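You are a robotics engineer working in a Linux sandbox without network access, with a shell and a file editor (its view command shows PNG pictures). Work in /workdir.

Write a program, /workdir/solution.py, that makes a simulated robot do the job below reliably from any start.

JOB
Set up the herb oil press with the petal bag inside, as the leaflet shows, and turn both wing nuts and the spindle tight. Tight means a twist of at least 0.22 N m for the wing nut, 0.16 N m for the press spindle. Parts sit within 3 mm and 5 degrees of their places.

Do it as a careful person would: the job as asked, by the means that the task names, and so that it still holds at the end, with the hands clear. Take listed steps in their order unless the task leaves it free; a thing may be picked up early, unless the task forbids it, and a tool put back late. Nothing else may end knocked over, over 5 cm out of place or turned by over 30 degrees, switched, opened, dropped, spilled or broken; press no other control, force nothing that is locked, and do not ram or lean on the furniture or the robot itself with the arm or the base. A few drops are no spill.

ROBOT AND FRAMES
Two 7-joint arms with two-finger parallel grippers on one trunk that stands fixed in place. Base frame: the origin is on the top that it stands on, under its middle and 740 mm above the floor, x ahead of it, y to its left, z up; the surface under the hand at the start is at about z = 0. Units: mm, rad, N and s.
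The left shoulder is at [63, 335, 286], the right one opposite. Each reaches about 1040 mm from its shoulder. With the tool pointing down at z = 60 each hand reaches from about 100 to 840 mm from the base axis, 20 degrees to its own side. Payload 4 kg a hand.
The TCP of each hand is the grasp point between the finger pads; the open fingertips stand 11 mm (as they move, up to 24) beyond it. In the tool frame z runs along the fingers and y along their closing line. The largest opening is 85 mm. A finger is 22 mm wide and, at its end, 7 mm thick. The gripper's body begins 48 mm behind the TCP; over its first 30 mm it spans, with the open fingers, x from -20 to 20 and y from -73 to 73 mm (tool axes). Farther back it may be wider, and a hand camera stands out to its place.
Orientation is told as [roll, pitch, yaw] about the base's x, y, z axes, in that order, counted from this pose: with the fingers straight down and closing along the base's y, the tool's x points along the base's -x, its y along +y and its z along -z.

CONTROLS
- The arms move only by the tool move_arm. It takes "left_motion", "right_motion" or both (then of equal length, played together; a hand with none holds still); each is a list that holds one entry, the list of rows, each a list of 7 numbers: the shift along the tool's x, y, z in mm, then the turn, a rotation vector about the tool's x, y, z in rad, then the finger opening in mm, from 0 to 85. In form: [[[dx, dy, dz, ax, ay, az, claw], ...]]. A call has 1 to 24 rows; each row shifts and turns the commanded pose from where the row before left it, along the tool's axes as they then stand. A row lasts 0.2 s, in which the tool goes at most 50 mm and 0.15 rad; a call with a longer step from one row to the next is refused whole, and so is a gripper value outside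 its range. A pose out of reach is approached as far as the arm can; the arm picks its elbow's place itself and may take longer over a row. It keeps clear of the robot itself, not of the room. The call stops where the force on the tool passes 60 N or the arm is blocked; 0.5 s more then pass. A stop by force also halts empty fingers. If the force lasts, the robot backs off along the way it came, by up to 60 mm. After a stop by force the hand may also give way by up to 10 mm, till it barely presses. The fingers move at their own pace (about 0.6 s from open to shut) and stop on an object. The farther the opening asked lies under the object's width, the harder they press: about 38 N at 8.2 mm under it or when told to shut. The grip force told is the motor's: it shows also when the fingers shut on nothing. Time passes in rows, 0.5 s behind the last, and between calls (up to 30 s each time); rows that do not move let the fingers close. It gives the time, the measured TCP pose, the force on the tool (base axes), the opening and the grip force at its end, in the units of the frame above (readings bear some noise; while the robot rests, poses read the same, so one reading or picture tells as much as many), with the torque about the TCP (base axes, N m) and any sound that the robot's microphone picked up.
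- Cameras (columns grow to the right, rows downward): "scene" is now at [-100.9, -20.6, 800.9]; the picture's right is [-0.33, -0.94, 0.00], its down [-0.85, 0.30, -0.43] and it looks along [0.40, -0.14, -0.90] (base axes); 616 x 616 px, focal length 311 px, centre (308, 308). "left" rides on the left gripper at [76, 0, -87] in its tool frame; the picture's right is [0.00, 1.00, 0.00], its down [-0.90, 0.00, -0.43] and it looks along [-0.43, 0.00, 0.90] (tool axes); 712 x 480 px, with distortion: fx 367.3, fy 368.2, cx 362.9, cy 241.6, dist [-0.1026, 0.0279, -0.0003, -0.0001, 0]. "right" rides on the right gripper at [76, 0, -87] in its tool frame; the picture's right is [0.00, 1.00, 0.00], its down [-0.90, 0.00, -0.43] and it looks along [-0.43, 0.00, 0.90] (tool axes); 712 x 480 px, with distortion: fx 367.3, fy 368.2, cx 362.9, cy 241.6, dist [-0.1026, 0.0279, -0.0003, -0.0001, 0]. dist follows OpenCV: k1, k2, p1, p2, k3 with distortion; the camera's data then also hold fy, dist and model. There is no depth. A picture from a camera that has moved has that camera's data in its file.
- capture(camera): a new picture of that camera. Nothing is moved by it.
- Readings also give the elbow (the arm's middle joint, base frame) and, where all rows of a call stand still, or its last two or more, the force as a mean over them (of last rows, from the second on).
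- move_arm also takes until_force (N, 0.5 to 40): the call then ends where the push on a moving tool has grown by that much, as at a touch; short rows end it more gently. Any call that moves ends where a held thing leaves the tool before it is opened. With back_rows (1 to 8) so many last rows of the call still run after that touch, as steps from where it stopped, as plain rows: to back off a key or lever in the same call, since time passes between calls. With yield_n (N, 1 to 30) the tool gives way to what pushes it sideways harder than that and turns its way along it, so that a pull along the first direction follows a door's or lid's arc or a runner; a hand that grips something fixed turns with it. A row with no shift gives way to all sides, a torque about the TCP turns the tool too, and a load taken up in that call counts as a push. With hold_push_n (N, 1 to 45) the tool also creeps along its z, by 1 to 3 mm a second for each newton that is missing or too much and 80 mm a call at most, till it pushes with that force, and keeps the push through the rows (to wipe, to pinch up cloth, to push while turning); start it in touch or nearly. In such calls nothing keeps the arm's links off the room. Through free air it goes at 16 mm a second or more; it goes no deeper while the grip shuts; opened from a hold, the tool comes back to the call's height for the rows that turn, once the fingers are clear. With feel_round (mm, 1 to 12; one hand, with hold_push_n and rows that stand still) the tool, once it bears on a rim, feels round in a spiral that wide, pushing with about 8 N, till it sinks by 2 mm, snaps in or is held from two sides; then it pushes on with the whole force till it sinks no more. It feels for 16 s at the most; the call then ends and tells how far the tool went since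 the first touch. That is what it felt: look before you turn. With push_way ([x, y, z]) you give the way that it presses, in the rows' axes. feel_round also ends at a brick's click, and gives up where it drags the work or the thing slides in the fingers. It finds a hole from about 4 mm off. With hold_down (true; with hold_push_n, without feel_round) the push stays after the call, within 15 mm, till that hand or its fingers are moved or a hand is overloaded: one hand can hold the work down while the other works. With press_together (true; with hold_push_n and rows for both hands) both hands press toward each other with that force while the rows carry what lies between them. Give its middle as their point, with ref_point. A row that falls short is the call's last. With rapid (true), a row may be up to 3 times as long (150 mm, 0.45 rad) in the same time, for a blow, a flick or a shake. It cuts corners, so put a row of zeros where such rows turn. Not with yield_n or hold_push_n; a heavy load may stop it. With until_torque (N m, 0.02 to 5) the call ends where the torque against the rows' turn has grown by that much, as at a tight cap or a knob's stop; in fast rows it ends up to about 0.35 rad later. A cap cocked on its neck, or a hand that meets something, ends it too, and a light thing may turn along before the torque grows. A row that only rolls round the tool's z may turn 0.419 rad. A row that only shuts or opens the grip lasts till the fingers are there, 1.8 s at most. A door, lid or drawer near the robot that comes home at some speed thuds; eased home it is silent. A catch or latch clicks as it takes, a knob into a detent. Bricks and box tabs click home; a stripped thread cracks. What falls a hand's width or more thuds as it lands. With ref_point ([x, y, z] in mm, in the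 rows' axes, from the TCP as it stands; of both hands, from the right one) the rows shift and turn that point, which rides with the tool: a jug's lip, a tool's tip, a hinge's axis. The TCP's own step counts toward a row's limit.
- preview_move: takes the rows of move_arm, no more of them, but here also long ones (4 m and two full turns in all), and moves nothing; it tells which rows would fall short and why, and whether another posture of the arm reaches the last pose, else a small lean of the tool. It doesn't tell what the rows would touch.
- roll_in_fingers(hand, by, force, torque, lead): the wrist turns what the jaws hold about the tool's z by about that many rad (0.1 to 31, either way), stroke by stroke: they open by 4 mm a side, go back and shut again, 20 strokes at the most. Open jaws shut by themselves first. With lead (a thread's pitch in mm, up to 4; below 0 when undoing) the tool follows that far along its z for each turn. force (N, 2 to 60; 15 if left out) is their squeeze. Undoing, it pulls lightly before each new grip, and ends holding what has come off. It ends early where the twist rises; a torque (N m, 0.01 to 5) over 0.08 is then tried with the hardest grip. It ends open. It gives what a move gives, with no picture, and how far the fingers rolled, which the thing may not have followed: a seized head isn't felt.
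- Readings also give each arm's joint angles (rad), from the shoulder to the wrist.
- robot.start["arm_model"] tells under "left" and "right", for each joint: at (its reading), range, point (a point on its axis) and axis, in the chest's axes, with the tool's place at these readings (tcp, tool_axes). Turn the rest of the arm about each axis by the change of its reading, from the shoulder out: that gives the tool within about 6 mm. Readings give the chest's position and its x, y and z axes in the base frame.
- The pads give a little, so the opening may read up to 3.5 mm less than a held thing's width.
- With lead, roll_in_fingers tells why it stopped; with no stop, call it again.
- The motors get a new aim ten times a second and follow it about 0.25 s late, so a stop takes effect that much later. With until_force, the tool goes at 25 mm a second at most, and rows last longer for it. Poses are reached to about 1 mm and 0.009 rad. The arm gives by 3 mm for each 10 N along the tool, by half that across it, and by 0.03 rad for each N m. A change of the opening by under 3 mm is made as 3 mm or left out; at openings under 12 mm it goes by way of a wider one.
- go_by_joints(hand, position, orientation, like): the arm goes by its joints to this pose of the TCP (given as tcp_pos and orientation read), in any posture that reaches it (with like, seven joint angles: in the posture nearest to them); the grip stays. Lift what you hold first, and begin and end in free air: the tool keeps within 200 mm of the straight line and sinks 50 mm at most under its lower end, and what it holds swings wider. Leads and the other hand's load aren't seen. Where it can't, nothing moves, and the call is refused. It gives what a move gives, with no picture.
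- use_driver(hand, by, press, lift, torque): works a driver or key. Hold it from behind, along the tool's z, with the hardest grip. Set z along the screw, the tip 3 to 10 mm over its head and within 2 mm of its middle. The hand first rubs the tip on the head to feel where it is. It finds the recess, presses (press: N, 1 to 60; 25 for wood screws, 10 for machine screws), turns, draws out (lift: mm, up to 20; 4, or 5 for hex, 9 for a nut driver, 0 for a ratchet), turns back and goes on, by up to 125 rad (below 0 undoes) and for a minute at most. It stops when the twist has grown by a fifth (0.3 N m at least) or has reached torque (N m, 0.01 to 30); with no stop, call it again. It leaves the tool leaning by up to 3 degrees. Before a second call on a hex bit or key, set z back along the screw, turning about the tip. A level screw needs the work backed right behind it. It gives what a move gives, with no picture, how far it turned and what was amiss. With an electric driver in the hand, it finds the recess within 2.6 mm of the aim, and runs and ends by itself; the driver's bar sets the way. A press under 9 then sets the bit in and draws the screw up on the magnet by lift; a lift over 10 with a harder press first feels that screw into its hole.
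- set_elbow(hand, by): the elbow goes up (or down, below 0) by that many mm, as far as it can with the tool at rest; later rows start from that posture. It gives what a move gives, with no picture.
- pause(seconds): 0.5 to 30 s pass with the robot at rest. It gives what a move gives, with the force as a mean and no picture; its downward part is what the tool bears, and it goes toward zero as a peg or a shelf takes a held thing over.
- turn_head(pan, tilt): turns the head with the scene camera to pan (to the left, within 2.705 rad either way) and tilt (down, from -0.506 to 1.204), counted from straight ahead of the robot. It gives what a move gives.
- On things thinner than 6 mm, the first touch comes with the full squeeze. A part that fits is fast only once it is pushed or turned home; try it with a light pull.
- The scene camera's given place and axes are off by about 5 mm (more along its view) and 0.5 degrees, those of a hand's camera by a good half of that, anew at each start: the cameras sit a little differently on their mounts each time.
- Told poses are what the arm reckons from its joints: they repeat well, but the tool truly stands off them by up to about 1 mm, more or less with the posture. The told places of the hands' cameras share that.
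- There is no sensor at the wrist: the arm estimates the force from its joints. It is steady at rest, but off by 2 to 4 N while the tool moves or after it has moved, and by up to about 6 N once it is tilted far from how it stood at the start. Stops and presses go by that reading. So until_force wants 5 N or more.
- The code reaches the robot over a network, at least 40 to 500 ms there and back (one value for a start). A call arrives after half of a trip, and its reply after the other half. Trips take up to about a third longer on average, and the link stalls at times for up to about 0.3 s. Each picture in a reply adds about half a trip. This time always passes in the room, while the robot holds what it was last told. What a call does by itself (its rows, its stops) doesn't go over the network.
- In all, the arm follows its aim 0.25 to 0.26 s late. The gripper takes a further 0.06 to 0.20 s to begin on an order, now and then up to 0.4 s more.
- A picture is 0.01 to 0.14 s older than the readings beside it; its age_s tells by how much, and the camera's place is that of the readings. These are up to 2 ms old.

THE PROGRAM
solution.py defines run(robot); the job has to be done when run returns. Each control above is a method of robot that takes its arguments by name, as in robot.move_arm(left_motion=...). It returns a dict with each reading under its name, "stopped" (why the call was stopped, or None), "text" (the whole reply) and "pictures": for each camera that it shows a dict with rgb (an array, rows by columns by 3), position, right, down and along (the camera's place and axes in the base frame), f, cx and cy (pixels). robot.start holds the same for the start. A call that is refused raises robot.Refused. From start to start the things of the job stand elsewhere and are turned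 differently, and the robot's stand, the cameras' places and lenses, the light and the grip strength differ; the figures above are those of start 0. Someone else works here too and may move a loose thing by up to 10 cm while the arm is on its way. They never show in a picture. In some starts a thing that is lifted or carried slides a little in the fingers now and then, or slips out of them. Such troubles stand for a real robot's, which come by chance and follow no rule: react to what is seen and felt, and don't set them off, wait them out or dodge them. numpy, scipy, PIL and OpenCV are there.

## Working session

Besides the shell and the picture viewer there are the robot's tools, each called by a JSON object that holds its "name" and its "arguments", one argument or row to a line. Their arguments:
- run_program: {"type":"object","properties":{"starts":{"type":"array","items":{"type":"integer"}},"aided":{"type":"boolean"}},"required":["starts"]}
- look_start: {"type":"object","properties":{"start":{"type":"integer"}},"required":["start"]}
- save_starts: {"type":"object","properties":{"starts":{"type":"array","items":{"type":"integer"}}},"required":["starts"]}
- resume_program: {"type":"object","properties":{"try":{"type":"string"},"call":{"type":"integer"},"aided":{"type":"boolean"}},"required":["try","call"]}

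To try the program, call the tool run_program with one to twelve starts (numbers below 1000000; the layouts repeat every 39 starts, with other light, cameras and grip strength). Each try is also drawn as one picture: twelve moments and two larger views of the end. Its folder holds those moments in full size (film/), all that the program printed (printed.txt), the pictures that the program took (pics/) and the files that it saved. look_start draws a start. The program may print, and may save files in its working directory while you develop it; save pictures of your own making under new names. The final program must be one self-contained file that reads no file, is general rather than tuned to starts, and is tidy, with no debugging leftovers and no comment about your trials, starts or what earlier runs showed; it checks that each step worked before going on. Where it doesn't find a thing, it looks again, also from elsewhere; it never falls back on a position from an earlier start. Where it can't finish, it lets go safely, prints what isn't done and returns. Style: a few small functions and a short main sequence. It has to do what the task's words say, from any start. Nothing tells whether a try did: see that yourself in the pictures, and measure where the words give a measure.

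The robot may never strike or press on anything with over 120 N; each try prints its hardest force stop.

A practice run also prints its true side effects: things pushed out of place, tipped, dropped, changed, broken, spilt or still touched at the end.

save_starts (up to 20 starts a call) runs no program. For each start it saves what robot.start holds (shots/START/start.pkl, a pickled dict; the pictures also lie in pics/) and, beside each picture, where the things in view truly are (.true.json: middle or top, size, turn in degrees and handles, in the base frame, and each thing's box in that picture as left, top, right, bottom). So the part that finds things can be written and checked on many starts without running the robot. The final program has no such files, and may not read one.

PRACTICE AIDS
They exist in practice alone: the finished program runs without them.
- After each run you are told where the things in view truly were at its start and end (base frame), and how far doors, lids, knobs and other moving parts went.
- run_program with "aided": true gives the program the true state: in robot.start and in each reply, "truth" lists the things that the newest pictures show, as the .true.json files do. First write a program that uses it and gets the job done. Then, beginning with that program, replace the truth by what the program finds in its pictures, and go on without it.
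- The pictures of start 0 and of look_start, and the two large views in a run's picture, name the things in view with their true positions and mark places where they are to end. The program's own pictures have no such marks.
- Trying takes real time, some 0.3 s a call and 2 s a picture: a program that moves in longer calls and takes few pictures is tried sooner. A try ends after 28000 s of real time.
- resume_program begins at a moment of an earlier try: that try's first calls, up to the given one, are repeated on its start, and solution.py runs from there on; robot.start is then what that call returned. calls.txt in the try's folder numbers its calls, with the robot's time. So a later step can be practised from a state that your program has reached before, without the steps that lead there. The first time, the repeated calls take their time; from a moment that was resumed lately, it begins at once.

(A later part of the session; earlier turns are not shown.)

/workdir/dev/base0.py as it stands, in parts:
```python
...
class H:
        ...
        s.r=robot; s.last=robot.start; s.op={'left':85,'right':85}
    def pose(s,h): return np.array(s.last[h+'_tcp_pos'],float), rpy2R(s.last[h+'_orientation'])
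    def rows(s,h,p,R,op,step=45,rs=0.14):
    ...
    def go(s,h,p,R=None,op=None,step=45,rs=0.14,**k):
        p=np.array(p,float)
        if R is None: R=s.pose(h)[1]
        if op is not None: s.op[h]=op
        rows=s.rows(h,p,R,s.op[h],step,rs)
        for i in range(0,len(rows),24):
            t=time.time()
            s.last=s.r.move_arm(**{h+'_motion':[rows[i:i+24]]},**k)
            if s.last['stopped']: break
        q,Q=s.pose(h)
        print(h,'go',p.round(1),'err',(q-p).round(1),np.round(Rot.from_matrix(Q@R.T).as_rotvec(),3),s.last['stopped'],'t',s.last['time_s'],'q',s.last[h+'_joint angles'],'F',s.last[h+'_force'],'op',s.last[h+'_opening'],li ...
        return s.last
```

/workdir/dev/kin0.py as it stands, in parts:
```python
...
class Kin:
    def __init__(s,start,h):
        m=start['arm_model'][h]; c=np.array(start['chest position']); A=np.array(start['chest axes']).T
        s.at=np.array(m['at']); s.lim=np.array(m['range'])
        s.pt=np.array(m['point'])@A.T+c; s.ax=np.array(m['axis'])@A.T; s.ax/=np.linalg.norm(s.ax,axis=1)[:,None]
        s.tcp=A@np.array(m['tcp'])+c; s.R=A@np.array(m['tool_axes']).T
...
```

```bash
cd /workdir
cat > src/01_shapes.py <<'E'
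"""Sets up the herb oil press as its leaflet shows, then turns both wing nuts and the spindle tight.

Every thing is a small solid model.  The models are fitted to the cameras' pictures, and grasps and
paths are planned among them.  Units are mm, rad, N and N m; a pose is a 4 x 4 matrix in the base frame.
"""
from dataclasses import dataclass, field
from itertools import product

import cv2
import numpy as np
from scipy import ndimage
from scipy.spatial.transform import Rotation

X, Y, Z = np.eye(3)


class Trouble(Exception):
    """A step did not go as planned."""


# ---------------------------------------------------------------- poses

def pose(at=(0, 0, 0), turn=(0, 0, 0)):
    """The pose with this place and this rotation vector (or matrix)."""
    result = np.eye(4)
    turn = np.asarray(turn, float)
    result[:3, :3] = turn if turn.ndim == 2 else cv2.Rodrigues(turn)[0]
    result[:3, 3] = at
    return result


def moved(frame, points):
    """Points of a frame (or of many frames) in the axes that the frame is given in."""
    return np.asarray(points) @ np.swapaxes(frame[..., :3, :3], -1, -2) + frame[..., None, :3, 3]


def rotation(frame):
    return Rotation.from_matrix(frame[..., :3, :3]).as_rotvec()


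def unit(vectors):
    return vectors / (np.linalg.norm(vectors, axis=-1, keepdims=True) + 1e-12)


def apart(a, b):
    return float(np.linalg.norm(a[:3, 3] - b[:3, 3]))


def lean(frame):
    """The angle between a frame's z axis and the vertical, whichever way it points."""
    return np.arccos(np.clip(np.abs(frame[..., 2, 2]), 0, 1))


def raised(frame, by):
    return pose(by * Z) @ frame


inverse = np.linalg.inv


# ---------------------------------------------------------------- solid models

class Prism:
    """A convex outline, or a circle with a bore, drawn out along z."""

    def __init__(self, low, high, radius=0, bore=0, outline=None, frame=None, colour=None):
        self.low, self.high, self.radius, self.bore, self.colour = low, high, radius, bore, colour
        self.frame = pose() if frame is None else frame
        self.round = outline is None
        self.outline = polygon(radius, 28) if self.round else np.array(outline, float)
        sides = unit(np.roll(self.outline, -1, axis=0) - self.outline)
        self.normals = np.c_[sides[:, 1], -sides[:, 0]]
        self.offsets = (self.normals * self.outline).sum(1)
        self.corners = moved(self.frame, [(*xy, z) for z in (low, high) for xy in self.outline])

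    def distance(self, points):
        local = (points - self.frame[:3, 3]) @ self.frame[:3, :3]
        if self.round:
            reach = np.hypot(local[..., 0], local[..., 1])
            side = np.maximum(reach - self.radius, self.bore - reach) if self.bore else reach - self.radius
        else:
            side = (local[..., :2] @ self.normals.T - self.offsets).max(-1)
        end = np.maximum(self.low - local[..., 2], local[..., 2] - self.high)
        return np.where((side > 0) & (end > 0), np.hypot(side, end), np.maximum(side, end))


def polygon(radius, count):
    angles = np.arange(count) * 2 * np.pi / count
    return radius * np.c_[np.cos(angles), np.sin(angles)]


def block(length, width, low, high, x=0, y=0, colour=None):
    outline = np.array([(-1, -1), (1, -1), (1, 1), (-1, 1)]) * (length / 2, width / 2)
    return Prism(low, high, outline=outline + (x, y), colour=colour)


def rod(radius, low, high, x=0, y=0, bore=0, colour=None):
    return Prism(low, high, radius, bore, frame=pose((x, y, 0)), colour=colour)


def upright(outline, thickness, yaw=0.0, colour=None):
    """An outline in the x-z plane, drawn out along y."""
    return Prism(-thickness / 2, thickness / 2, outline=outline, colour=colour,
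                 frame=pose(turn=yaw * Z) @ pose(turn=np.pi / 2 * X))


POST_X, POST_TOP, SHOULDER_TOP, PLATE_TOP, BOARD_TOP = 70, 140, 60, 10, 9
HOLDER = pose((85, 40, BOARD_TOP))
WING = [(7, 2.5), (21, 9), (21, 20), (18, 23), (14, 23), (7, 12)]
SHAPES = {
    "base": [block(180, 120, 0, PLATE_TOP, colour="green"), rod(51, PLATE_TOP, 15, bore=46),
             *(rod(9, PLATE_TOP, SHOULDER_TOP, x) for x in (-POST_X, POST_X)),
             *(rod(4, SHOULDER_TOP, POST_TOP - 0.5, x) for x in (-POST_X, POST_X))],
    "dish": [rod(45, 0, 26, bore=42, colour="white"), rod(42, 0, 3, colour="white"), rod(23, 3, 9, colour="white")],
    "cylinder": [rod(29, 0, 64, bore=26, colour="steel")],
    "bag": [rod(22.5, 2, 34, colour="orange"), rod(18, 0, 36, colour="orange")],
    "piston": [rod(25, 0, 10, colour="brown"), rod(10, 10, 46, colour="brown")],
    "sleeve": [rod(9, 0, 50, bore=4.5, colour="black")],
    "crossbar": [block(172, 30, 0, 14, colour="green")],
    "nut": [rod(9, 0, 12, bore=4.3, colour="brass"), *(upright(WING, 4, yaw, "brass") for yaw in (0, np.pi))],
    "spindle": [rod(6, 0, 56), rod(10, 56, 64, colour="black"),
                Prism(64, 82, outline=polygon(23.5, 6), colour="black"), rod(17, 82, 84, colour="black")],
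    "dish board": [block(270, 240, 0, BOARD_TOP, colour="board")],
    "screw board": [block(270, 240, 0, BOARD_TOP, colour="board"), rod(16, BOARD_TOP, 37, *HOLDER[:2, 3], bore=6.8),
                    *(rod(3.5, BOARD_TOP, 23, x, 75) for x in (-75, 0)),
                    *(block(10, 60, BOARD_TOP, 17, x, -80) for x in (-40, 40))],
    "leaflet": [upright([(-96.5, 0), (96.5, 0), (0, 265)], 420)],
}


@dataclass(eq=False)
class Thing:
    kind: str
    pose: np.ndarray
    fitted: bool = False

    @property
    def prisms(self):
        return SHAPES[self.kind]

    @property
    def corners(self):
        return np.vstack([prism.corners for prism in self.prisms])

    @property
    def middle(self):
        corners = self.corners
        return moved(self.pose, [(corners.min(0) + corners.max(0)) / 2])[0]

    def distance(self, points, within=40.0):
        """How far points are from the solid (negative inside); exact only up to `within`."""
        local = (points - self.pose[:3, 3]) @ self.pose[:3, :3]
        result = np.full(local.shape[:-1], within)
        for prism in self.prisms:
            near = ((local > prism.corners.min(0) - within) & (local < prism.corners.max(0) + within)).all(-1)
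            if near.any():
                result[near] = np.minimum(result[near], prism.distance(local[near]))
        return result


def distance(things, points, within=40.0):
    result = np.full(np.shape(points)[:-1], within)
    for thing in things:
        result = np.minimum(result, thing.distance(points, within))
    return result


def fingertip(opening):
    """How far the fingertips stand beyond the TCP; the fingers swing on links 57 mm long."""
    return np.sqrt(57.0 ** 2 - (opening / 2 - 5.3) ** 2) - 32.6


def hand_spheres(opening):
    """The hand as rows of x, y, z and radius in the tool frame; the finger pads are bare points."""
    tip, y = fingertip(opening), opening / 2
    finger = [(x, y + out, tip - back, 0) for x in np.linspace(-11, 11, 7) for out in (0, 6.5)
              for back in (0, 4, 8, 13, 19, 25, 31, 37) if abs(x) == 11 or back == 0 or out == 0 and x == 0]
    finger += [(x, y + 9, tip - back, 3.5) for x in (-4, 4) for back in (10, 16, 22, 28, 34, 40)]
    finger += [(x, y + out, tip - back, 7) for x in (-9, 0, 9) for out, back in ((7, 45), (16, 49), (25, 52))]
    knuckle = np.array([56 + 0.08 * opening, -62 - 0.27 * opening])
    finger += [(x, *(share * knuckle + (1 - share) * np.array([y + 25, tip - 52])), 9)
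               for x in (-7, 7) for share in (0.33, 0.67, 1)]
    body = [(x, side, -64, 16) for x in (-6, 6) for side in (-18, 0, 18)] + [(0, side, -85, 22) for side in (-22, 22)]
    body += [(0, 0, z, 44) for z in range(-120, -330, -35)]
    body += [(-42, side, z, 16) for side in (-8, 8) for z in (-93, -109)]
    body += [(79, 0, -98, 22), (52, 0, -113, 12)] + [(60, side, -152, 24) for side in (-28, 0, 28)]
    return np.array(finger + [(x, -side, z, r) for x, side, z, r in finger] + body)
E
cat > src/02_arm.py <<'E'


# ---------------------------------------------------------------- the arms

UPPER_ARM, FOREARM, HAND_LENGTH = 420.8, 314.3, 309.5
DOWN = pose(turn=np.pi * Y)
JOINT_LIMITS = np.array([(-2.2, 2.2), (-1.2, 1.6), (0.35, 2.47), (-1.5, 1.5), (0.3, 1.92), (-2.85, 2.85)])
WIDE_OPEN = 85


def line(a, b, step=45.0, turn_step=0.14):
    """Poses along the straight way from a to b, without a."""
    turn = rotation(inverse(a) @ b)
    count = int(max(1, np.ceil(apart(a, b) / step), np.ceil(np.linalg.norm(turn) / turn_step)))
    return [pose(a[:3, 3] + share * (b[:3, 3] - a[:3, 3]), a[:3, :3] @ pose(turn=share * turn)[:3, :3])
            for share in np.arange(1, count + 1) / count]


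class Arm:
    """One arm.  It is planned for as a six-joint arm whose elbow stays up."""

    def __init__(self, robot, name):
        self.robot, self.name = robot, name
        self.shoulder = np.add(robot.start["chest position"], robot.start["arm_model"][name]["point"][1])
        self.side = np.sign(self.shoulder[1])
        self.reading = robot.start
        self.aim, self.opening = self.tool, WIDE_OPEN

    def read(self, what):
        return np.array(self.reading[f"{self.name}_{what}"], float)

    @property
    def tool(self):
        return pose(self.read("tcp_pos"), Rotation.from_euler("xyz", self.read("orientation")).as_matrix()) @ DOWN

    def joints(self, tools):
        """Swing, shoulder, elbow and three wrist angles for tool poses."""
        wrist = tools[..., :3, 3] - HAND_LENGTH * tools[..., :3, 2] - self.shoulder
        swing = np.arctan2(wrist[..., 1], wrist[..., 0])
        elbow = np.arccos(np.clip(((wrist ** 2).sum(-1) - UPPER_ARM ** 2 - FOREARM ** 2)
                                  / (2 * UPPER_ARM * FOREARM), -1, 1))
        shoulder = (np.arctan2(np.hypot(wrist[..., 0], wrist[..., 1]), wrist[..., 2])
                    - np.arctan2(FOREARM * np.sin(elbow), UPPER_ARM + FOREARM * np.cos(elbow)))
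        forearm = Rotation.from_euler("ZY", np.stack([swing, shoulder + elbow], -1)).as_matrix()
        rest = np.swapaxes(forearm, -1, -2) @ tools[..., :3, :3] * (-1, -1, 1)
        return np.stack([swing, shoulder, elbow, np.arctan2(rest[..., 1, 2], rest[..., 0, 2]),
                         np.arccos(np.clip(rest[..., 2, 2], -1, 1)), np.arctan2(rest[..., 2, 1], -rest[..., 2, 0])], -1)

    def present_joints(self):
        """The joints of the present aim, with the roll on the side of its range where the wrist truly is."""
        joints = self.joints(self.aim)
        joints[5] += 2 * np.pi * np.round((self.side * self.read("joint angles")[6] - joints[5]) / (2 * np.pi))
        return joints

    def reaches(self, tools):
        joints = self.joints(tools)
        return ((joints > JOINT_LIMITS[:, 0]) & (joints < JOINT_LIMITS[:, 1])).all(-1)

    def links(self, joints):
        """The elbow's and the wrist's place."""
        def along(angle):
            return np.stack([np.sin(angle) * np.cos(joints[..., 0]), np.sin(angle) * np.sin(joints[..., 0]),
                             np.cos(angle)], -1)
        elbow = self.shoulder + UPPER_ARM * along(joints[..., 1])
        return elbow, elbow + FOREARM * along(joints[..., 1] + joints[..., 2])

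    def tool_at(self, joints):
        turn = (Rotation.from_euler("ZY", (joints[0], joints[1] + joints[2]))
                * Rotation.from_euler("ZYZ", joints[3:] + (0, 0, np.pi))).as_matrix()
        return pose(self.links(joints)[1] + HAND_LENGTH * turn[:, 2], turn)

    def swing(self, start, end):
        """Poses along the way on which all joints turn evenly, in steps that fit a row."""
        fine = np.array([self.tool_at(start + share * (end - start)) for share in np.linspace(0, 1, 21)])
        steps = inverse(fine[:-1]) @ fine[1:]
        rows = np.maximum(np.linalg.norm(steps[:, :3, 3], axis=1) / 45, np.linalg.norm(rotation(steps), axis=1) / 0.135)
        rows = np.r_[0, np.cumsum(rows + 1e-9)]
        shares = np.interp(np.linspace(0, rows[-1], int(rows[-1]) + 2)[1:], rows, np.linspace(0, 1, 21))
        return [self.tool_at(start + share * (end - start)) for share in shares]

    def rows(self, tools, start=None):
        tools = np.array([self.aim if start is None else start, *tools])
        steps = inverse(tools[:-1]) @ tools[1:]
        return np.c_[steps[:, :3, 3], rotation(steps), np.full(len(steps), self.opening)].tolist()

    def call(self, control, **arguments):
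        """Runs a control that decides by itself where the tool ends up."""
        self.reading = getattr(self.robot, control)(**arguments)
        self.aim = self.tool
        return self.reading["stopped"]

    def move(self, tools, **how):
        """Takes the tool through these poses; gives the reason if that was cut short."""
        for first in range(0, len(tools), 24):
            part = tools[first:first + 24]
            stopped = self.call("move_arm", **{f"{self.name}_motion": [self.rows(part)]}, **how)
            if stopped:
                return stopped
            if "hold_push_n" not in how and apart(self.tool, part[-1]) < 5:
                self.aim = part[-1]
        return None

    def follow(self, tools):
        """Moves through free air."""
        stopped = self.move(tools)
        if stopped or apart(self.tool, tools[-1]) > 5:
            raise Trouble(f"the {self.name} arm did not get through: {stopped or 'it fell short'}")

    def straight(self, goal, step=30.0):
        self.follow(line(self.aim, goal, step))

    def grip(self, opening):
        self.opening = float(np.clip(opening, 0, WIDE_OPEN))
        self.move([self.aim])
        return float(self.read("opening"))

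    def would_follow(self, tools):
        reply = self.robot.preview_move(**{f"{self.name}_motion": [self.rows(tools)]})
        return f"{self.name} hand would fall short" not in reply

    def raise_elbow(self):
        """Brings the elbow back up if it has wandered to a side."""
        off = np.linalg.norm(self.links(self.joints(self.aim))[0] - self.read("elbow"))
        if off > 60:
            self.call("set_elbow", hand=self.name, by=float(off))
E
cat > dev/harness.py <<'E'
"""dev only: wraps the robot, logs calls and truth"""
import time,pickle,numpy as np
class Log:
    def __init__(s,robot):
        s.r=robot; s.start=robot.start; s.Refused=robot.Refused; s.n=0; s.t0=time.time(); s.truth=robot.start.get('truth'); s.f=open('log.pkl','wb'); s.last=robot.start
        pickle.dump(('start',{},{k:v for k,v in robot.start.items() if k!='pictures'}),s.f)
    def __getattr__(s,name):
        def f(**k):
            s.n+=1; t=time.time()
            try: r=getattr(s.r,name)(**k)
            except s.Refused as e: print(f'  #{s.n} {name} REFUSED {e}'); raise
            if r.get('truth'): s.truth=r['truth']
            pickle.dump((name,k,{a:(b if a!='pictures' else {c:{x:y for x,y in p.items() if x!='rgb'} for c,p in b.items()}) for a,b in r.items()}),s.f); s.f.flush()
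            h=k.get('hand') or ('left' if 'left_motion' in k else 'right')
            if 'time_s' in r:
                s.last=r; rows=k.get(h+'_motion'); opt={a:(np.round(b,2).tolist() if not isinstance(b,str) else b) for a,b in k.items() if 'motion' not in a and a!='hand'}
                extra={a:b for a,b in r.items() if not a.startswith(('left','right','chest','head','time','text','truth','pictures','stopped'))}
                print(f"  #{s.n} t{r['time_s']} {h[0]} {name if name!='move_arm' else len(rows[0])} {opt or ''} p{r[h+'_tcp_pos']} o{r[h+'_orientation']} F{r[h+'_force']} Tz{r[h+'_torque'][2]} op{rows[0][-1][6] if rows else ''}/{r[h+'_opening']} g{r[h+'_grasp_force']} q{np.round(r[h+'_joint angles'],1).tolist()} {r['stopped'] or ''} {extra or ''} [{time.time()-t:.1f}|{time.time()-s.t0:.0f}]".replace(', ',','),flush=True)
            else: print(f"  #{s.n} {name} {k.get('camera','')} {r['text'][:200] if name!='capture' else ''} [{time.time()-t:.1f}]",flush=True)
            return r
        return f
    def true(s,word):
        return [(t['centre'],t['yaw'],t['tilt']) for t in s.truth or [] if word in t['name']]
E
cat > /tmp/t.py <<'E'
import pickle,types
exec(open('src/01_shapes.py').read()+open('src/02_arm.py').read())
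np.set_printoptions(precision=2,suppress=True)
for S in range(0,39,4):
  st=pickle.load(open(f'shots/{S}/start.pkl','rb')); r=types.SimpleNamespace(start=st)
  for h in ('left','right'):
    a=Arm(r,h); j=a.present_joints(); print(S,h,j,a.read('joint angles'),np.abs(a.tool_at(j)-a.aim).max().round(6),a.links(j)[0]-a.read('elbow'))
print(len(hand_spheres(30)),[fingertip(w) for w in (85,45,20,0)])
E
python3 /tmp/t.py
```

```text
0 left [-0.65  0.76  0.8   0.    1.58  2.49] [ 0.57  0.77 -0.2   0.8   0.14  1.58  2.43] 0.0 [-16.14 -19.54   1.86]
0 right [-0.37  0.25  1.62  0.    1.28  2.77] [ 0.22  0.3   0.8   1.63 -0.22  1.31 -2.52] 0.0 [-29.85 -62.24   7.83]
4 left [-0.65  0.75  0.75  0.    1.64  2.5 ] [ 0.56  0.76 -0.2   0.75  0.14  1.64  2.44] 0.0 [-14.9  -18.32   1.24]
4 right [-0.57  0.45  1.46 -0.    1.24  2.57] [-0.33  0.46  0.4   1.46 -0.18  1.25 -2.4 ] 0.0 [-25.82 -36.47   3.42]
8 left [-0.61  0.7   0.91  0.    1.53  2.53] [ 0.49  0.72 -0.27  0.9   0.18  1.54  2.44] 0.0 [-21.06 -27.34   3.43]
8 right [-0.56  0.09  1.66  0.    1.4   2.58] [-0.24  0.09  0.38  1.66 -0.04  1.4  -2.52] 0.0 [-6.89 -9.33  0.16]
12 left [-0.49  0.32  1.58  0.    1.24  2.65] [ 0.01  0.39 -0.66  1.57  0.25  1.26  2.43] 0.0 [-39.61 -62.2    9.28]
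12 right [ 0.26  0.36  1.45 -0.    1.33 -2.88] [-0.38  0.55 -1.04  1.44  0.47  1.43  2.47] 0.0 [-54.41 120.76  31.78]
16 left [-0.66  0.78  0.66  0.    1.7   2.48] [ 0.57  0.79 -0.26  0.65  0.19  1.71  2.41] 0.0 [-18.47 -21.32   2.81]
16 right [-0.3   0.05  1.67  0.    1.42  2.84] [ 0.97  0.33  1.7   1.68 -0.33  1.5  -2.38] 0.0 [ -65.02 -117.36   23.05]
20 left [-0.61  0.7   0.78 -0.    1.65  2.53] [ 0.6   0.7   0.01  0.79 -0.01  1.65  2.55] 0.0 [-1.81 -1.88  0.26]
20 right [-0.35  0.37  1.4   0.    1.36  2.79] [ 0.16  0.45  0.83  1.42 -0.33  1.42 -2.48] 0.0 [-40.94 -80.92  14.81]
24 left [-0.6   0.43  1.43  0.    1.28  2.54] [ 0.27  0.48 -0.5   1.43  0.23  1.3   2.36] 0.0 [-38.61 -48.76   7.  ]
24 right [-0.01  0.15  1.68  0.    1.32 -3.15] [ 2.13 -0.73  1.36  1.69  0.71  1.62  2.35] 0.0 [-87.83 231.94  98.97]
28 left [-0.48  0.56  1.16  0.    1.42  2.66] [ 0.19  0.61 -0.53  1.16  0.3   1.45  2.46] 0.0 [-37.02 -58.62  10.03]
28 right [-0.13  0.35  1.63  0.    1.16  3.02] [ 0.48  0.45  0.91  1.64 -0.38  1.23 -2.63] 0.0 [ -24.1  -102.77   18.8 ]
32 left [-0.66  0.78  0.7   0.    1.66  2.48] [ 0.6   0.78 -0.17  0.7   0.12  1.67  2.44] 0.0 [-12.88 -14.71   1.4 ]
32 right [-0.41  0.29  1.41 -0.    1.44  2.73] [ 0.12  0.35  0.8   1.42 -0.25  1.48 -2.47] 0.0 [-35.96 -64.54   8.73]
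36 left [-0.51  0.34  1.57  0.    1.23  2.64] [ 0.    0.43 -0.72  1.56  0.29  1.27  2.38] 0.0 [-48.15 -69.79  11.41]
36 right [ 0.15  0.27  1.51 -0.    1.36 -2.99] [-0.66  0.6  -1.38  1.5   0.59  1.52  2.42] 0.0 [-70.23 163.52  55.62]
175 [np.float64(10.587498191027457), np.float64(21.74298482785059), np.float64(24.205897581149088), np.float64(24.153061591424297)]
```

```bash
cd /workdir; python3 - <<'E'
s=open('src/01_shapes.py').read()
a=s.index('    "dish board"'); b=s.index('    "leaflet"')
s=s[:a]+'''    "board": [block(270, 240, 0, BOARD_TOP, colour="board")],
    "holder": [rod(16, 0, 28, bore=6.8)],
    "pegs": [*(rod(3.5, BOARD_TOP, 23, x, 75) for x in (-75, 0)),
             *(block(10, 60, BOARD_TOP, 17, x, -80) for x in (-40, 40))],
    "column": [rod(55, 0, 330)],
'''+s[b:]
open('src/01_shapes.py','w').write(s)
E
cat > src/04_plan.py <<'E'


# ---------------------------------------------------------------- the room, and ways through it

@dataclass
class Room:
    things: list = field(default_factory=list)
    back: float = 640.0
    right: float = -600.0
    left: float = 600.0

    def all(self, *kinds):
        return [thing for thing in self.things if thing.kind in kinds]

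    def ground(self, points, margin=0.0):
        """The height of the table or board under points, with the boards grown by a margin."""
        height = np.zeros(np.shape(points)[:-1])
        for board in self.all("board"):
            local = (points - board.pose[:3, 3]) @ board.pose[:3, :3]
            height[(np.abs(local[..., :2]) < board.corners.max(0)[:2] + margin).all(-1)] = BOARD_TOP
        return height

    def gaps(self, arm, tools, spheres, without=()):
        """For each tool pose, the gap of the spheres and the forearm to the things, and to the ground."""
        elbow, wrist = arm.links(arm.joints(tools))
        forearm = np.stack([wrist + share * (elbow - wrist) for share in (0.15, 0.35, 0.6, 1)], -2)
        points = np.concatenate([moved(tools, spheres[:, :3]), forearm], -2)
        radii = np.r_[spheres[:, 3], [48] * 4]
        things = [thing for thing in self.things if thing.kind != "board" and thing not in without]
        walls = np.minimum(self.back - points[..., 0], np.minimum(points[..., 1] - self.right, self.left - points[..., 1]))
        gap = (np.minimum(distance(things, points, 75.0), walls) - radii).min(-1)
        return np.minimum(gap, 25), (points[..., 2] - radii - self.ground(points, 3)).min(-1)

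    def way(self, arm, goal, load=None):
        """Poses from the arm's aim to a goal: directly, or by the lowest detour upward that is clear."""
        spheres, without = hand_spheres(arm.opening), ()
        if load:
            carried = moved(inverse(load.grasp), load.thing.corners)
            spheres, without = np.r_[spheres, np.c_[carried, np.ones(len(carried))]], (load.thing,)
        ends = np.array([arm.aim, goal])
        wanted = min(20, np.min(self.gaps(arm, ends, spheres, without)) - 1.5)
        for height in range(int(ends[:, 2, 3].min()) - 1, 480, 30):
            start, end = (raised(tool, max(0, height - tool[2, 3])) for tool in ends)
            first = arm.joints(start)
            first[5] += 2 * np.pi * np.round((arm.present_joints()[5] - first[5]) / (2 * np.pi))
            across = arm.swing(first, arm.joints(end))
            tools = line(ends[0], start)[:99 * (apart(ends[0], start) > 0)] + across + line(end, goal)[:99 * (apart(end, goal) > 0)]
            fine = np.array([step for a, b in zip([arm.aim] + tools, tools) for step in line(a, b, 9, 0.05)])
            gaps = np.minimum(*self.gaps(arm, fine, spheres, without))
            from_ends = np.linalg.norm(fine[:, None, :3, 3] - ends[:, :3, 3], axis=-1).min(1)
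            if (gaps >= np.minimum(20, wanted + 0.15 * from_ends)).all():
                return tools
        raise Trouble(f"the {arm.name} arm has no clear way")


# ---------------------------------------------------------------- grasps

@dataclass
class Hold:
    """Where the pads may take a part: how wide it is there, and between which heights on its axis."""
    width: float
    low: float
    high: float
    bearings: tuple = ()      # the closing line's angles about the axis; any angle if there are none
    aside: float = 0.0        # how far from the axis the pads meet, along the closing line
    along: float = 0.0        # the same across the closing line
    squeeze: float = 10.0     # how far under the width the fingers are told to go
    steepest: float = 0.55    # the largest angle of the tool to the axis with which the part is fitted


ACROSS = (np.pi / 2, -np.pi / 2)
HOLDS = {
    "dish": [Hold(4.5, 9, 26, aside=42.8, steepest=0.3)],
    "cylinder": [Hold(58, 30, 64)],
    "bag": [Hold(46, 12, 33, squeeze=5, steepest=0.3)],
    "piston": [Hold(20, 16, 46)],
    "sleeve": [Hold(18, 15, 50)],
    "crossbar": [Hold(30, 1, 14, ACROSS, along=along, steepest=0.3) for along in (0, -30, 30)],
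    "nut": [Hold(18, 2, 12, ACROSS, steepest=0), Hold(42, 9, 20, (0, np.pi), steepest=-1)],
    "spindle": [Hold(41, 64, 82, tuple(np.pi / 6 + np.arange(6) * np.pi / 3), steepest=0),
                Hold(46, 64, 82, steepest=-1)],
}
REVERSIBLE = ("cylinder", "bag", "sleeve", "crossbar")


@dataclass
class Load:
    """A planned or present grasp: `grasp` is the tool's pose in the thing's frame."""
    arm: Arm
    thing: Thing
    hold: Hold
    grasp: np.ndarray
    opening: float = 0.0


def turned_over(thing):
    return thing.pose @ pose(thing.corners[:, 2].max() * Z, np.pi * X)


def grasps(thing, hold):
    """Tool poses in the thing's frame, and a cost for each that grows as the pads cover less of the hold."""
    level = np.arctan2(thing.pose[2, 0], -thing.pose[2, 1]) if lean(thing.pose) > 0.1 else 0.0
    bearings = hold.bearings or level + np.arange(24) * np.pi / 12
    if hold.steepest < 0 and lean(thing.pose) > 0.6:
        bearings = [angle for angle in (level, level + np.pi)
                    if not hold.bearings or np.cos(angle - np.array(hold.bearings)).max() > 0.8]
    held = np.linspace(hold.low, hold.high, 20)[:, None] * Z
    tip, tools, costs = fingertip(hold.width), [], []
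    for pitch, height, depth in product(np.radians(np.arange(-90, 91, 7.5)), np.linspace(hold.low, hold.high, 5),
                                        (-2, 0, 1, 2, 4, 8)):
        tool = pose(height * Z, pitch * Y) @ DOWN @ pose((depth - tip) * Z)
        local = moved(inverse(tool), held)
        covered = ((np.abs(local[:, 0]) < 10) & (local[:, 2] < tip - 1) & (local[:, 2] > tip - 34)).mean()
        length = covered * (hold.high - hold.low)
        if length >= 6:
            tools.append(pose((hold.along, hold.aside, 0)) @ tool)
            costs.append(4 * (1 - min(length, 18) / min(hold.high - hold.low, 18)) + abs(depth - 4) / 50)
    turns = np.array([pose(turn=(bearing - np.pi / 2) * Z) for bearing in bearings]).reshape(-1, 1, 4, 4)
    return (turns @ np.array(tools)).reshape(-1, 4, 4), np.tile(costs, len(turns))


def crowding(gap):
    """The cost of a narrow gap."""
    return np.where(gap < 1.5, np.inf, 8 * np.clip(1 - gap / 10, 0, 1) ** 2)


def effort(arm, tools, joints):
    """The cost of turning the arm from these joints to tool poses; infinite where it does not reach."""
    turns = np.abs(arm.joints(tools) - joints) @ (1, 0.3, 0.3, 0.3, 0.3, 0.4)
    return np.where(arm.reaches(tools) & (tools[..., 2, 2] < -0.3), turns + 3 * lean(tools) ** 2, np.inf)


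def backed(tools, by):
    return tools @ pose(-by * Z)


def pick_options(room, arms, thing, direct):
    """Grasps that an arm can take the thing with, as (cost, load), the best first."""
    options = []
    for arm, hold, frame in product(arms, HOLDS[thing.kind], (thing.pose, turned_over(thing))[:1 + (thing.kind in REVERSIBLE)]):
        seen = Thing(thing.kind, frame)
        local, costs = grasps(seen, hold)
        tools, steep = frame @ local, np.arccos(np.clip(-local[:, 2, 2], -1, 1))
        costs = costs + effort(arm, tools, arm.present_joints()) + 3 * steep ** 2 + abs(hold.along) / 20
        usable = np.isfinite(costs) & (steep <= (hold.steepest + 1e-3 if direct else 1.6)) & arm.reaches(backed(tools, 45))
        shut = hand_spheres(hold.width)
        tips = moved(tools, shut[shut[:, 3] == 0, :3])
        floor = (tips[..., 2] - room.ground(tips, 3)).min(-1)
        costs = costs + np.clip(2 - floor, 0, 2) * (0.5 if thing.kind != "nut" else 0)
        order = [i for i in np.argsort(costs) if usable[i] and floor[i] > 0][:500]
        for gap in (16, 8):
            opening = min(WIDE_OPEN, hold.width + gap)
            spheres = hand_spheres(opening)
            sweep = np.array([backed(tools[order], by) for by in (0, 8, 18, 30, 45)])
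            clear, above = room.gaps(arm, sweep, spheres, (thing,)) if order else (np.zeros((1, 0)),) * 2
            own = (seen.distance(moved(sweep, spheres[:, :3]), 50.0) - spheres[:, 3]).min((0, 2)) if order else []
            total = costs[order] + crowding(clear.min(0)) + crowding(2.5 * np.array(own)) + (gap < 16) + np.where(above.min(0) > 0, 0, np.inf)
            options += [(cost, Load(arm, thing, hold, inverse(thing.pose) @ frame @ local[i], opening))
                        for cost, i in zip(total, order) if np.isfinite(cost)]
    return sorted(options, key=lambda option: option[0])


def right_side_up(load):
    """The load with its thing's frame turned over, if the hand holds it by what counted as its foot."""
    if load.thing.kind in REVERSIBLE and moved(load.grasp, [-100 * Z])[0, 2] < load.thing.corners[:, 2].max() / 2:
        flip = inverse(load.thing.pose) @ turned_over(load.thing)
        load.thing.pose, load.grasp = load.thing.pose @ flip, inverse(flip) @ load.grasp
    return load


def best_place(room, load, places, costs, rise):
    """Of poses for the held thing, the one that the arm brings it to best, and its cost."""
    arm, tools = load.arm, places @ load.grasp
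    costs = costs + effort(arm, tools, arm.joints(load.thing.pose @ load.grasp))
    order = [i for i in np.argsort(costs) if np.isfinite(costs[i]) and arm.reaches(raised(tools[i], rise))][:80]
    if not order:
        return None, np.inf
    sweep = np.array([raised(tools[order], by) for by in np.linspace(0, rise, 5)])
    shut, opened = (room.gaps(arm, sweep, hand_spheres(load.hold.width + gap), (load.thing,)) for gap in (0, 10))
    total = costs[order] + crowding(np.min([*shut, *opened], axis=(0, 1)))
    return places[order[np.argmin(total)]], total.min()
E
cat > dev/exp1.py <<'E'
import sys; sys.path.insert(0,'/workdir/dev')
from harness import Log
def park(arm):
    arm.straight(raised(arm.aim,max(1,420-arm.aim[2,3])))
    goal=pose((330,arm.side*400,400),np.pi/2*Z*arm.side*-1)@DOWN if False else pose((330,arm.side*400,400),np.pi*Z)@DOWN
    j=arm.joints(goal); s=arm.side
    like=[-s*j[0],j[1],0,j[2],s*j[3],j[4],s*j[5]]
    arm.call('go_by_joints',hand=arm.name,position=goal[:3,3].tolist(),orientation=Rotation.from_matrix((goal@inverse(DOWN))[:3,:3]).as_euler('xyz').tolist(),like=[float(v) for v in like])
    return goal
def room35(robot):
    room=Room(right=-698,left=502)
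    add=lambda k,p,yaw=0,turn=None: room.things.append(Thing(k,pose(p,np.radians(yaw)*Z if turn is None else turn)))
    add('base',(238,-98,0),90); add('dish',(211.6,147.3,9)); add('cylinder',(219.7,247.3,9)); add('bag',(381,135,9))
    add('piston',(418-6.7,226,29-22),turn=0.297*Y); add('crossbar',(273,-458,17)); add('sleeve',(287,-415.6,9)); add('sleeve',(351,-265,9))
    add('nut',(188,-378,9)); add('nut',(273,-378,9)); add('spindle',(358,-338,9)); add('board',(273,-378,0)); add('board',(271,188,0),1)
    add('pegs',(273,-378,0)); add('holder',(358,-338,9)); add('leaflet',(525,-98,0),-1); add('column',(60,330,0)); add('column',(60,-330,0)); add('column',(0,0,0))
    return room
def spins(p,n=24): return np.array([p@pose(turn=a*Z) for a in np.arange(n)*2*np.pi/n])
def plan(room,arms,thing,places,direct=True,rise=40):
    t=time.time(); opts=pick_options(room,arms,thing,direct); best=(np.inf,None,None)
    for c,load in opts[:60]:
        if c>best[0]: break
        p,c2=best_place(room,load,places,np.zeros(len(places)),rise)
        if c+c2<best[0]: best=(c+c2,load,p)
    print('plan',thing.kind,len(opts),round(best[0],1),best[1] and (best[1].arm.name,best[1].hold.width,best[1].opening,np.round(best[1].grasp[:3,2:].T,2).tolist()),round(time.time()-t,1)); return best[1:]
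def pick(room,load):
    arm=load.arm; tool=load.thing.pose@load.grasp; arm.opening=load.opening
    arm.follow(room.way(arm,backed(tool,45))); arm.straight(tool,15)
    w=arm.grip(load.hold.width-load.hold.squeeze); load.grasp=inverse(load.thing.pose)@arm.tool
    arm.straight(raised(arm.aim,45),15)
def release(load,extra=10):
    arm=load.arm; arm.grip(load.hold.width+extra); load.thing.pose=arm.tool@inverse(load.grasp); arm.straight(backed(arm.aim,45),15)
def lower(room,load,place,entry):
    arm=load.arm; tool=place@load.grasp
    arm.follow(room.way(arm,raised(tool,entry+25),load)); arm.straight(raised(tool,entry+5),10)
    st=arm.move(line(arm.aim,raised(tool,-3),3),until_force=6)
    print('lowered',load.thing.kind,(arm.tool@inverse(load.grasp))[:3,3]-place[:3,3],st)
    if arm.tool[2,3]-tool[2,3]>3:
        arm.move([arm.aim]*2,hold_push_n=8,feel_round=5,push_way=(arm.aim[:3,:3].T@-Z).tolist()); print(arm.reading['text'][-400:])
        print('felt',(arm.tool@inverse(load.grasp))[:3,3]-place[:3,3])
import time
def run(robot):
    np.set_printoptions(precision=2,suppress=True,linewidth=200)
    robot=Log(robot); room=room35(robot); arms=[Arm(robot,h) for h in ('left','right')]
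    homes=[park(a) for a in arms]; base=room.all('base')[0].pose
    def do(kind,i,places,entry,arms):
        th=room.all(kind)[i]; load,p=plan(room,arms,th,places); pick(room,load); print(robot.true(kind)); lower(room,load,p,entry); release(load); print(robot.true(kind)); robot.capture(camera=load.arm.name)
    do('dish',0,spins(base@pose(10*Z)),5,arms[:1])
    do('cylinder',0,spins(base@pose(13*Z)),23,arms[:1])
    do('bag',0,spins(base@pose(58*Z)),19,arms[:1]); room.all('bag')[0].pose=base@pose(19*Z)
    do('piston',0,spins(base@pose(55*Z)),22,arms[:1])
    arms[0].follow(room.way(arms[0],homes[0]))
    do('sleeve',0,spins(base@pose((70,0,60))),80,arms[1:])
    do('sleeve',1,spins(base@pose((-70,0,60))),80,arms[1:])
    do('crossbar',0,spins(base@pose((0,0,110)),2),30,arms[1:])
E
cat src/01_shapes.py src/02_arm.py src/04_plan.py dev/exp1.py > solution.py
cat > /tmp/t.py <<'E'
import pickle,types
exec(open('solution.py').read())
np.set_printoptions(precision=2,suppress=True)
st=pickle.load(open(f'shots/35/start.pkl','rb')); r=types.SimpleNamespace(start=st)
arms=[Arm(r,h) for h in ('left','right')]; room=room35(r); base=room.all('base')[0].pose
for a in arms: a.aim=pose((330,a.side*400,400),np.pi*Z)@DOWN; a.reading=dict(st); a.reading[a.name+'_joint angles']=[0]*7
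for kind,i,pl in [('dish',0,spins(base@pose(10*Z))),('cylinder',0,spins(base@pose(13*Z))),('bag',0,spins(base@pose(58*Z))),('piston',0,spins(base@pose(55*Z))),('sleeve',0,spins(base@pose((70,0,60)))),('sleeve',1,spins(base@pose((-70,0,60)))),('crossbar',0,spins(base@pose((0,0,110)),2)),('nut',0,spins(base@pose((70,0,140)))),('nut',1,spins(base@pose((70,0,140))))]:
    th=room.all(kind)[i]; load,p=plan(room,arms,th,pl)
    if load:
        t=time.time(); w=room.way(load.arm,backed(th.pose@load.grasp,45)); print(len(w),time.time()-t); th.pose=p if kind!='bag' else base@pose(19*Z)
E
python3 /tmp/t.py
```

```text
Traceback (most recent call last):
  File "/tmp/t.py", line 8, in <module>
    th=room.all(kind)[i]; load,p=plan(room,arms,th,pl)
                                 ~~~~^^^^^^^^^^^^^^^^^
  File "<string>", line 514, in plan
  File "<string>", line 468, in pick_options
  File "<string>", line 338, in gaps
  File "<string>", line 232, in joints
  File "scipy/spatial/transform/_rotation.pyx", line 1428, in scipy.spatial.transform._rotation.Rotation.from_euler
  File "scipy/spatial/transform/_rotation.pyx", line 541, in scipy.spatial.transform._rotation._format_angles
ValueError: Expected `angles` to be at most 2-dimensional with width equal to number of axes specified, got (5, 500, 2) for shape
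```

```bash
cd /workdir; python3 - <<'E'
s=open('src/02_arm.py').read()
s=s.replace('''        forearm = Rotation.from_euler("ZY", np.stack([swing, shoulder + elbow], -1)).as_matrix()
        rest = np.swapaxes(forearm, -1, -2) @ tools[..., :3, :3] * (-1, -1, 1)
''','''        forearm = Rotation.from_euler("ZY", np.c_[swing.ravel(), (shoulder + elbow).ravel()]).inv().as_matrix()
        rest = forearm.reshape(swing.shape + (3, 3)) @ tools[..., :3, :3] * (-1, -1, 1)
''')
open('src/02_arm.py','w').write(s)
E
cat src/01_shapes.py src/02_arm.py src/04_plan.py dev/exp1.py > solution.py; python3 /tmp/t.py
```

```text
plan dish 1649 4.9 ('right', 4.5, 20.5, [[0.0, -0.0, -1.0], [42.8, 0.0, 35.57]]) 3.8
17 0.02087879180908203
plan cylinder 2000 3.5 ('left', 58, 74, [[-0.22, 0.13, -0.97], [3.42, -1.97, 61.72]]) 5.3
9 0.012483835220336914
plan bag 1734 inf None 5.6
plan piston 1764 3.7 ('left', 20, 36, [[-0.0, 0.0, -1.0], [0.0, -0.0, 51.21]]) 5.2
9 0.01285696029663086
plan sleeve 1787 4.7 ('right', 18, 34, [[-0.13, -0.03, -0.99], [2.81, 0.75, 54.59]]) 6.3
7 0.011222124099731445
plan sleeve 1560 4.0 ('right', 18, 34, [[-0.0, -0.0, -1.0], [0.0, 0.0, 52.78]]) 5.6
8 0.012780904769897461
plan crossbar 256 3.1 ('right', 30, 46, [[-0.13, -0.0, -0.99], [2.82, 0.0, 22.38]]) 1.1
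8 0.01254892349243164
plan nut 0 inf None 0.1
plan nut 0 inf None 0.1
```

```bash
cd /workdir; python3 - <<'E'
s=open('src/04_plan.py').read()
s=s.replace('Hold(46, 12, 33, squeeze=5','Hold(46, 21, 33, squeeze=5')
s=s.replace('''            costs.append(4 * (1 - min(length, 18) / min(hold.high - hold.low, 18)) + abs(depth - 4) / 50)''','''            beyond = max(0, tip - local[0, 2] - 2)
            costs.append(4 * (1 - min(length, 18) / min(hold.high - hold.low, 18)) + abs(depth - 4) / 50 + beyond / 4)''')
s=s.replace("[:500]","[:150]")
open('src/04_plan.py','w').write(s)
E
sed -i "s/spins(base@pose(58\*Z)),19/spins(base@pose(61*Z)),16/" dev/exp1.py;  sed -i "s/58\*Z/61*Z/" /tmp/t.py
cat src/01_shapes.py src/02_arm.py src/04_plan.py dev/exp1.py > solution.py; python3 /tmp/t.py | grep plan
```

```text
plan dish 533 6.2 ('right', 4.5, 20.5, [[0.0, -0.0, -1.0], [42.8, 0.0, 33.82]]) 2.8
plan cylinder 600 3.2 ('right', 58, 74, [[0.0, -0.0, -1.0], [-0.0, 0.0, 62.24]]) 4.5
plan bag 514 4.8 ('left', 46, 62, [[-0.0, 0.0, -1.0], [0.0, -0.0, 42.58]]) 4.2
plan piston 600 3.7 ('left', 20, 36, [[-0.0, 0.0, -1.0], [0.0, -0.0, 51.21]]) 4.0
plan sleeve 564 4.7 ('right', 18, 34, [[-0.13, -0.03, -0.99], [2.81, 0.75, 54.59]]) 4.8
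plan sleeve 496 4.0 ('right', 18, 34, [[-0.0, -0.0, -1.0], [0.0, 0.0, 52.78]]) 4.3
plan crossbar 256 3.1 ('right', 30, 46, [[-0.13, -0.0, -0.99], [2.82, 0.0, 22.38]]) 1.2
plan nut 0 inf None 0.2
plan nut 0 inf None 0.1
```

{"name": "run_program", "arguments": {
  "starts": [35],
  "aided": true
}}

```text
start 35: the program crashed; ended at 29 s after 8 calls; force stops 0; side effects: press dish is still touched; picture: runs/007_start35/film.png
truly, at the start (base frame, mm): press base middle [238.0, -98.0, 70.0], turned -90.0 degrees; drip dish middle [212.0, 147.0, 22.0], turned -89.0 degrees; perforated cylinder middle [220.0, 247.0, 41.0], turned -89.0 degrees; petal bag middle [381.0, 135.0, 27.0], turned -176.0 degrees; wooden piston middle [418.0, 226.0, 29.0], turned -116.0 degrees; crossbar middle [273.0, -458.0, 24.0], turned 0.0 degrees; spacer sleeve middle [287.0, -416.0, 34.0], turned 109.0 degrees; spacer sleeve middle [351.0, -265.0, 34.0], turned 160.0 degrees; wing nut middle [188.0, -378.0, 21.0], turned 0.0 degrees; wing nut middle [273.0, -378.0, 21.0], turned 0.0 degrees; press spindle middle [358.0, -338.0, 51.0], turned 180.0 degrees; press leaflet middle [525.0, -98.0, 133.0], turned -91.0 degrees; screw board middle [273.0, -378.0, 19.0], turned -90.0 degrees
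truly, at the end (base frame, mm): press base middle [238.0, -98.0, 70.0], turned -90.0 degrees; drip dish middle [209.0, 148.0, 67.0], turned -85.0 degrees; perforated cylinder middle [220.0, 247.0, 41.0], turned -89.0 degrees; petal bag middle [381.0, 135.0, 27.0], turned -176.0 degrees; wooden piston middle [418.0, 226.0, 29.0], turned -116.0 degrees; crossbar middle [273.0, -458.0, 24.0], turned 0.0 degrees; spacer sleeve middle [287.0, -416.0, 34.0], turned 109.0 degrees; spacer sleeve middle [351.0, -265.0, 34.0], turned 160.0 degrees; wing nut middle [188.0, -378.0, 21.0], turned 0.0 degrees; wing nut middle [273.0, -378.0, 21.0], turned 0.0 degrees; press spindle middle [358.0, -338.0, 51.0], turned 180.0 degrees; dish board middle [271.0, 188.0, 5.0], turned -89.0 degrees; screw board middle [273.0, -378.0, 19.0], turned -90.0 degrees; press leaflet middle [525.0, -98.0, 133.0], turned -91.0 degrees
 [0.8|1]
  #2 t8.7 l go_by_joints {'position': [330.0,400.0,400.0],'orientation': [0.0,0.0,3.14],'like': [-0.24,-0.09,0.0,1.65,0.0,1.59,0.24]} p[330.3,399.9,400.2] o[0.004,0.002,-3.14] F[1.5,-0.9,0.4] Tz-0.04 op/85.2 g0.1 q[-0.2,-0.1,0.0,1.6,0.0,1.6,0.3]   [4.8|6]
  #3 t9.9 r 3  p[382.9,-496.1,420.8] o[-0.002,-0.002,0.0] F[0.4,0.8,-2.5] Tz-0.05 op85.0/85.2 g0.0 q[0.0,0.1,0.6,1.4,-0.1,1.7,-2.6]   [1.1|7]
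  #4 t18.8 r go_by_joints {'position': [330.0,-400.0,400.0],'orientation': [0.0,0.0,3.14],'like': [-0.23,-0.09,0.0,1.64,0.0,1.59,0.23]} p[330.0,-399.8,399.6] o[0.001,0.002,3.138] F[-1.1,0.7,-0.5] Tz-0.03 op/85.2 g0.1 q[-0.2,-0.1,0.0,1.6,0.0,1.6,0.3]   [5.6|12]
plan dish 248 6.1 ('left', 4.5, 20.5, [[-0.07, 0.11, -0.99], [-35.61, -23.92, 35.38]]) 3.6
  #5 t25.4 l 12  p[176.9,119.5,88.0] o[-0.003,-0.135,2.093] F[3.2,-0.9,-2.0] Tz0.04 op20.5/20.8 g0.0 q[0.7,0.4,-0.4,2.3,0.3,0.6,-0.3]   [3.9|20]
  #6 t26.8 l 4  p[174.0,124.9,43.1] o[0.0,-0.134,2.093] F[0.5,-0.1,0.9] Tz0.01 op20.5/20.8 g0.2 q[0.8,0.5,-0.3,2.4,0.4,0.4,-0.4]   [1.3|21]
  #7 t27.8 l 1  p[173.9,125.6,43.5] o[0.002,-0.133,2.093] F[-0.1,-0.6,0.7] Tz-0.03 op0.0/4.8 g20.2 q[0.8,0.5,-0.3,2.4,0.4,0.4,-0.4]   [1.1|22]
  #8 t28.9 l 3  p[173.8,124.6,89.0] o[0.002,-0.133,2.093] F[0.4,-0.6,-1.5] Tz-0.17 op0.0/4.8 g20.7 q[0.7,0.4,-0.5,2.3,0.3,0.6,-0.3]   [1.9|24]
[([209.0, 148.0, 68.0], -85.0, 0), ([271.0, 188.0, 5.0], -89.0, 0)]
Traceback (most recent call last):
  File "solution.py", line 543, in run
    do('dish',0,spins(base@pose(10*Z)),5,arms[:1])
    ~~^^^^^^^^^^^^^^^^^^^^^^^^^^^^^^^^^^^^^^^^^^^^
  File "solution.py", line 542, in do
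    th=room.all(kind)[i]; load,p=plan(room,arms,th,places); pick(room,load); print(robot.true(kind)); lower(room,load,p,entry); release(load); print(robot.true(kind)); robot.capture(camera=load.arm.name)
                                                                                                      ~~~~~^^^^^^^^^^^^^^^^^^^
  File "solution.py", line 530, in lower
    arm.follow(room.way(arm,raised(tool,entry+25),load)); arm.straight(raised(tool,entry+5),10)
               ~~~~~~~~^^^^^^^^^^^^^^^^^^^^^^^^^^^^^^^^
  File "solution.py", line 366, in way
    raise Trouble(f"the {arm.name} arm has no clear way")
<run_path>.Trouble: the left arm has no clear way
```

```bash
cd /workdir; cut -c1-260 $(ls -d runs/*_start35 | tail -1)/printed.txt | sed 's/ q\[[^]]*\]//'
```

```text
  #1 t1.4 l 3  p[541.3,5.9,418.7] o[-0.003,-0.005,-0.002] F[0.4,-1.6,-2.0] Tz-0.08 op85.0/85.2 g0.1   [0.8|1]
  #2 t8.7 l go_by_joints {'position': [330.0,400.0,400.0],'orientation': [0.0,0.0,3.14],'like': [-0.24,-0.09,0.0,1.65,0.0,1.59,0.24]} p[330.3,399.9,400.2] o[0.004,0.002,-3.14] F[1.5,-0.9,0.4] Tz-0.04 op/85.2 g0.1   [4.8|6]
  #3 t9.9 r 3  p[382.9,-496.1,420.8] o[-0.002,-0.002,0.0] F[0.4,0.8,-2.5] Tz-0.05 op85.0/85.2 g0.0   [1.1|7]
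  #4 t18.8 r go_by_joints {'position': [330.0,-400.0,400.0],'orientation': [0.0,0.0,3.14],'like': [-0.23,-0.09,0.0,1.64,0.0,1.59,0.23]} p[330.0,-399.8,399.6] o[0.001,0.002,3.138] F[-1.1,0.7,-0.5] Tz-0.03 op/85.2 g0.1   [5.6|12]
plan dish 248 6.1 ('left', 4.5, 20.5, [[-0.07, 0.11, -0.99], [-35.61, -23.92, 35.38]]) 3.6
  #5 t25.4 l 12  p[176.9,119.5,88.0] o[-0.003,-0.135,2.093] F[3.2,-0.9,-2.0] Tz0.04 op20.5/20.8 g0.0   [3.9|20]
  #6 t26.8 l 4  p[174.0,124.9,43.1] o[0.0,-0.134,2.093] F[0.5,-0.1,0.9] Tz0.01 op20.5/20.8 g0.2   [1.3|21]
  #7 t27.8 l 1  p[173.9,125.6,43.5] o[0.002,-0.133,2.093] F[-0.1,-0.6,0.7] Tz-0.03 op0.0/4.8 g20.2   [1.1|22]
  #8 t28.9 l 3  p[173.8,124.6,89.0] o[0.002,-0.133,2.093] F[0.4,-0.6,-1.5] Tz-0.17 op0.0/4.8 g20.7   [1.9|24]
[([209.0, 148.0, 68.0], -85.0, 0), ([271.0, 188.0, 5.0], -89.0, 0)]
Traceback (most recent call last):
  File "solution.py", line 543, in run
    do('dish',0,spins(base@pose(10*Z)),5,arms[:1])
    ~~^^^^^^^^^^^^^^^^^^^^^^^^^^^^^^^^^^^^^^^^^^^^
  File "solution.py", line 542, in do
    th=room.all(kind)[i]; load,p=plan(room,arms,th,places); pick(room,load); print(robot.true(kind)); lower(room,load,p,entry); release(load); print(robot.true(kind)); robot.capture(camera=load.arm.name)
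                                                                                                      ~~~~~^^^^^^^^^^^^^^^^^^^
  File "solution.py", line 530, in lower
    arm.follow(room.way(arm,raised(tool,entry+25),load)); arm.straight(raised(tool,entry+5),10)
               ~~~~~~~~^^^^^^^^^^^^^^^^^^^^^^^^^^^^^^^^
  File "solution.py", line 366, in way
    raise Trouble(f"the {arm.name} arm has no clear way")
<run_path>.Trouble: the left arm has no clear way
```

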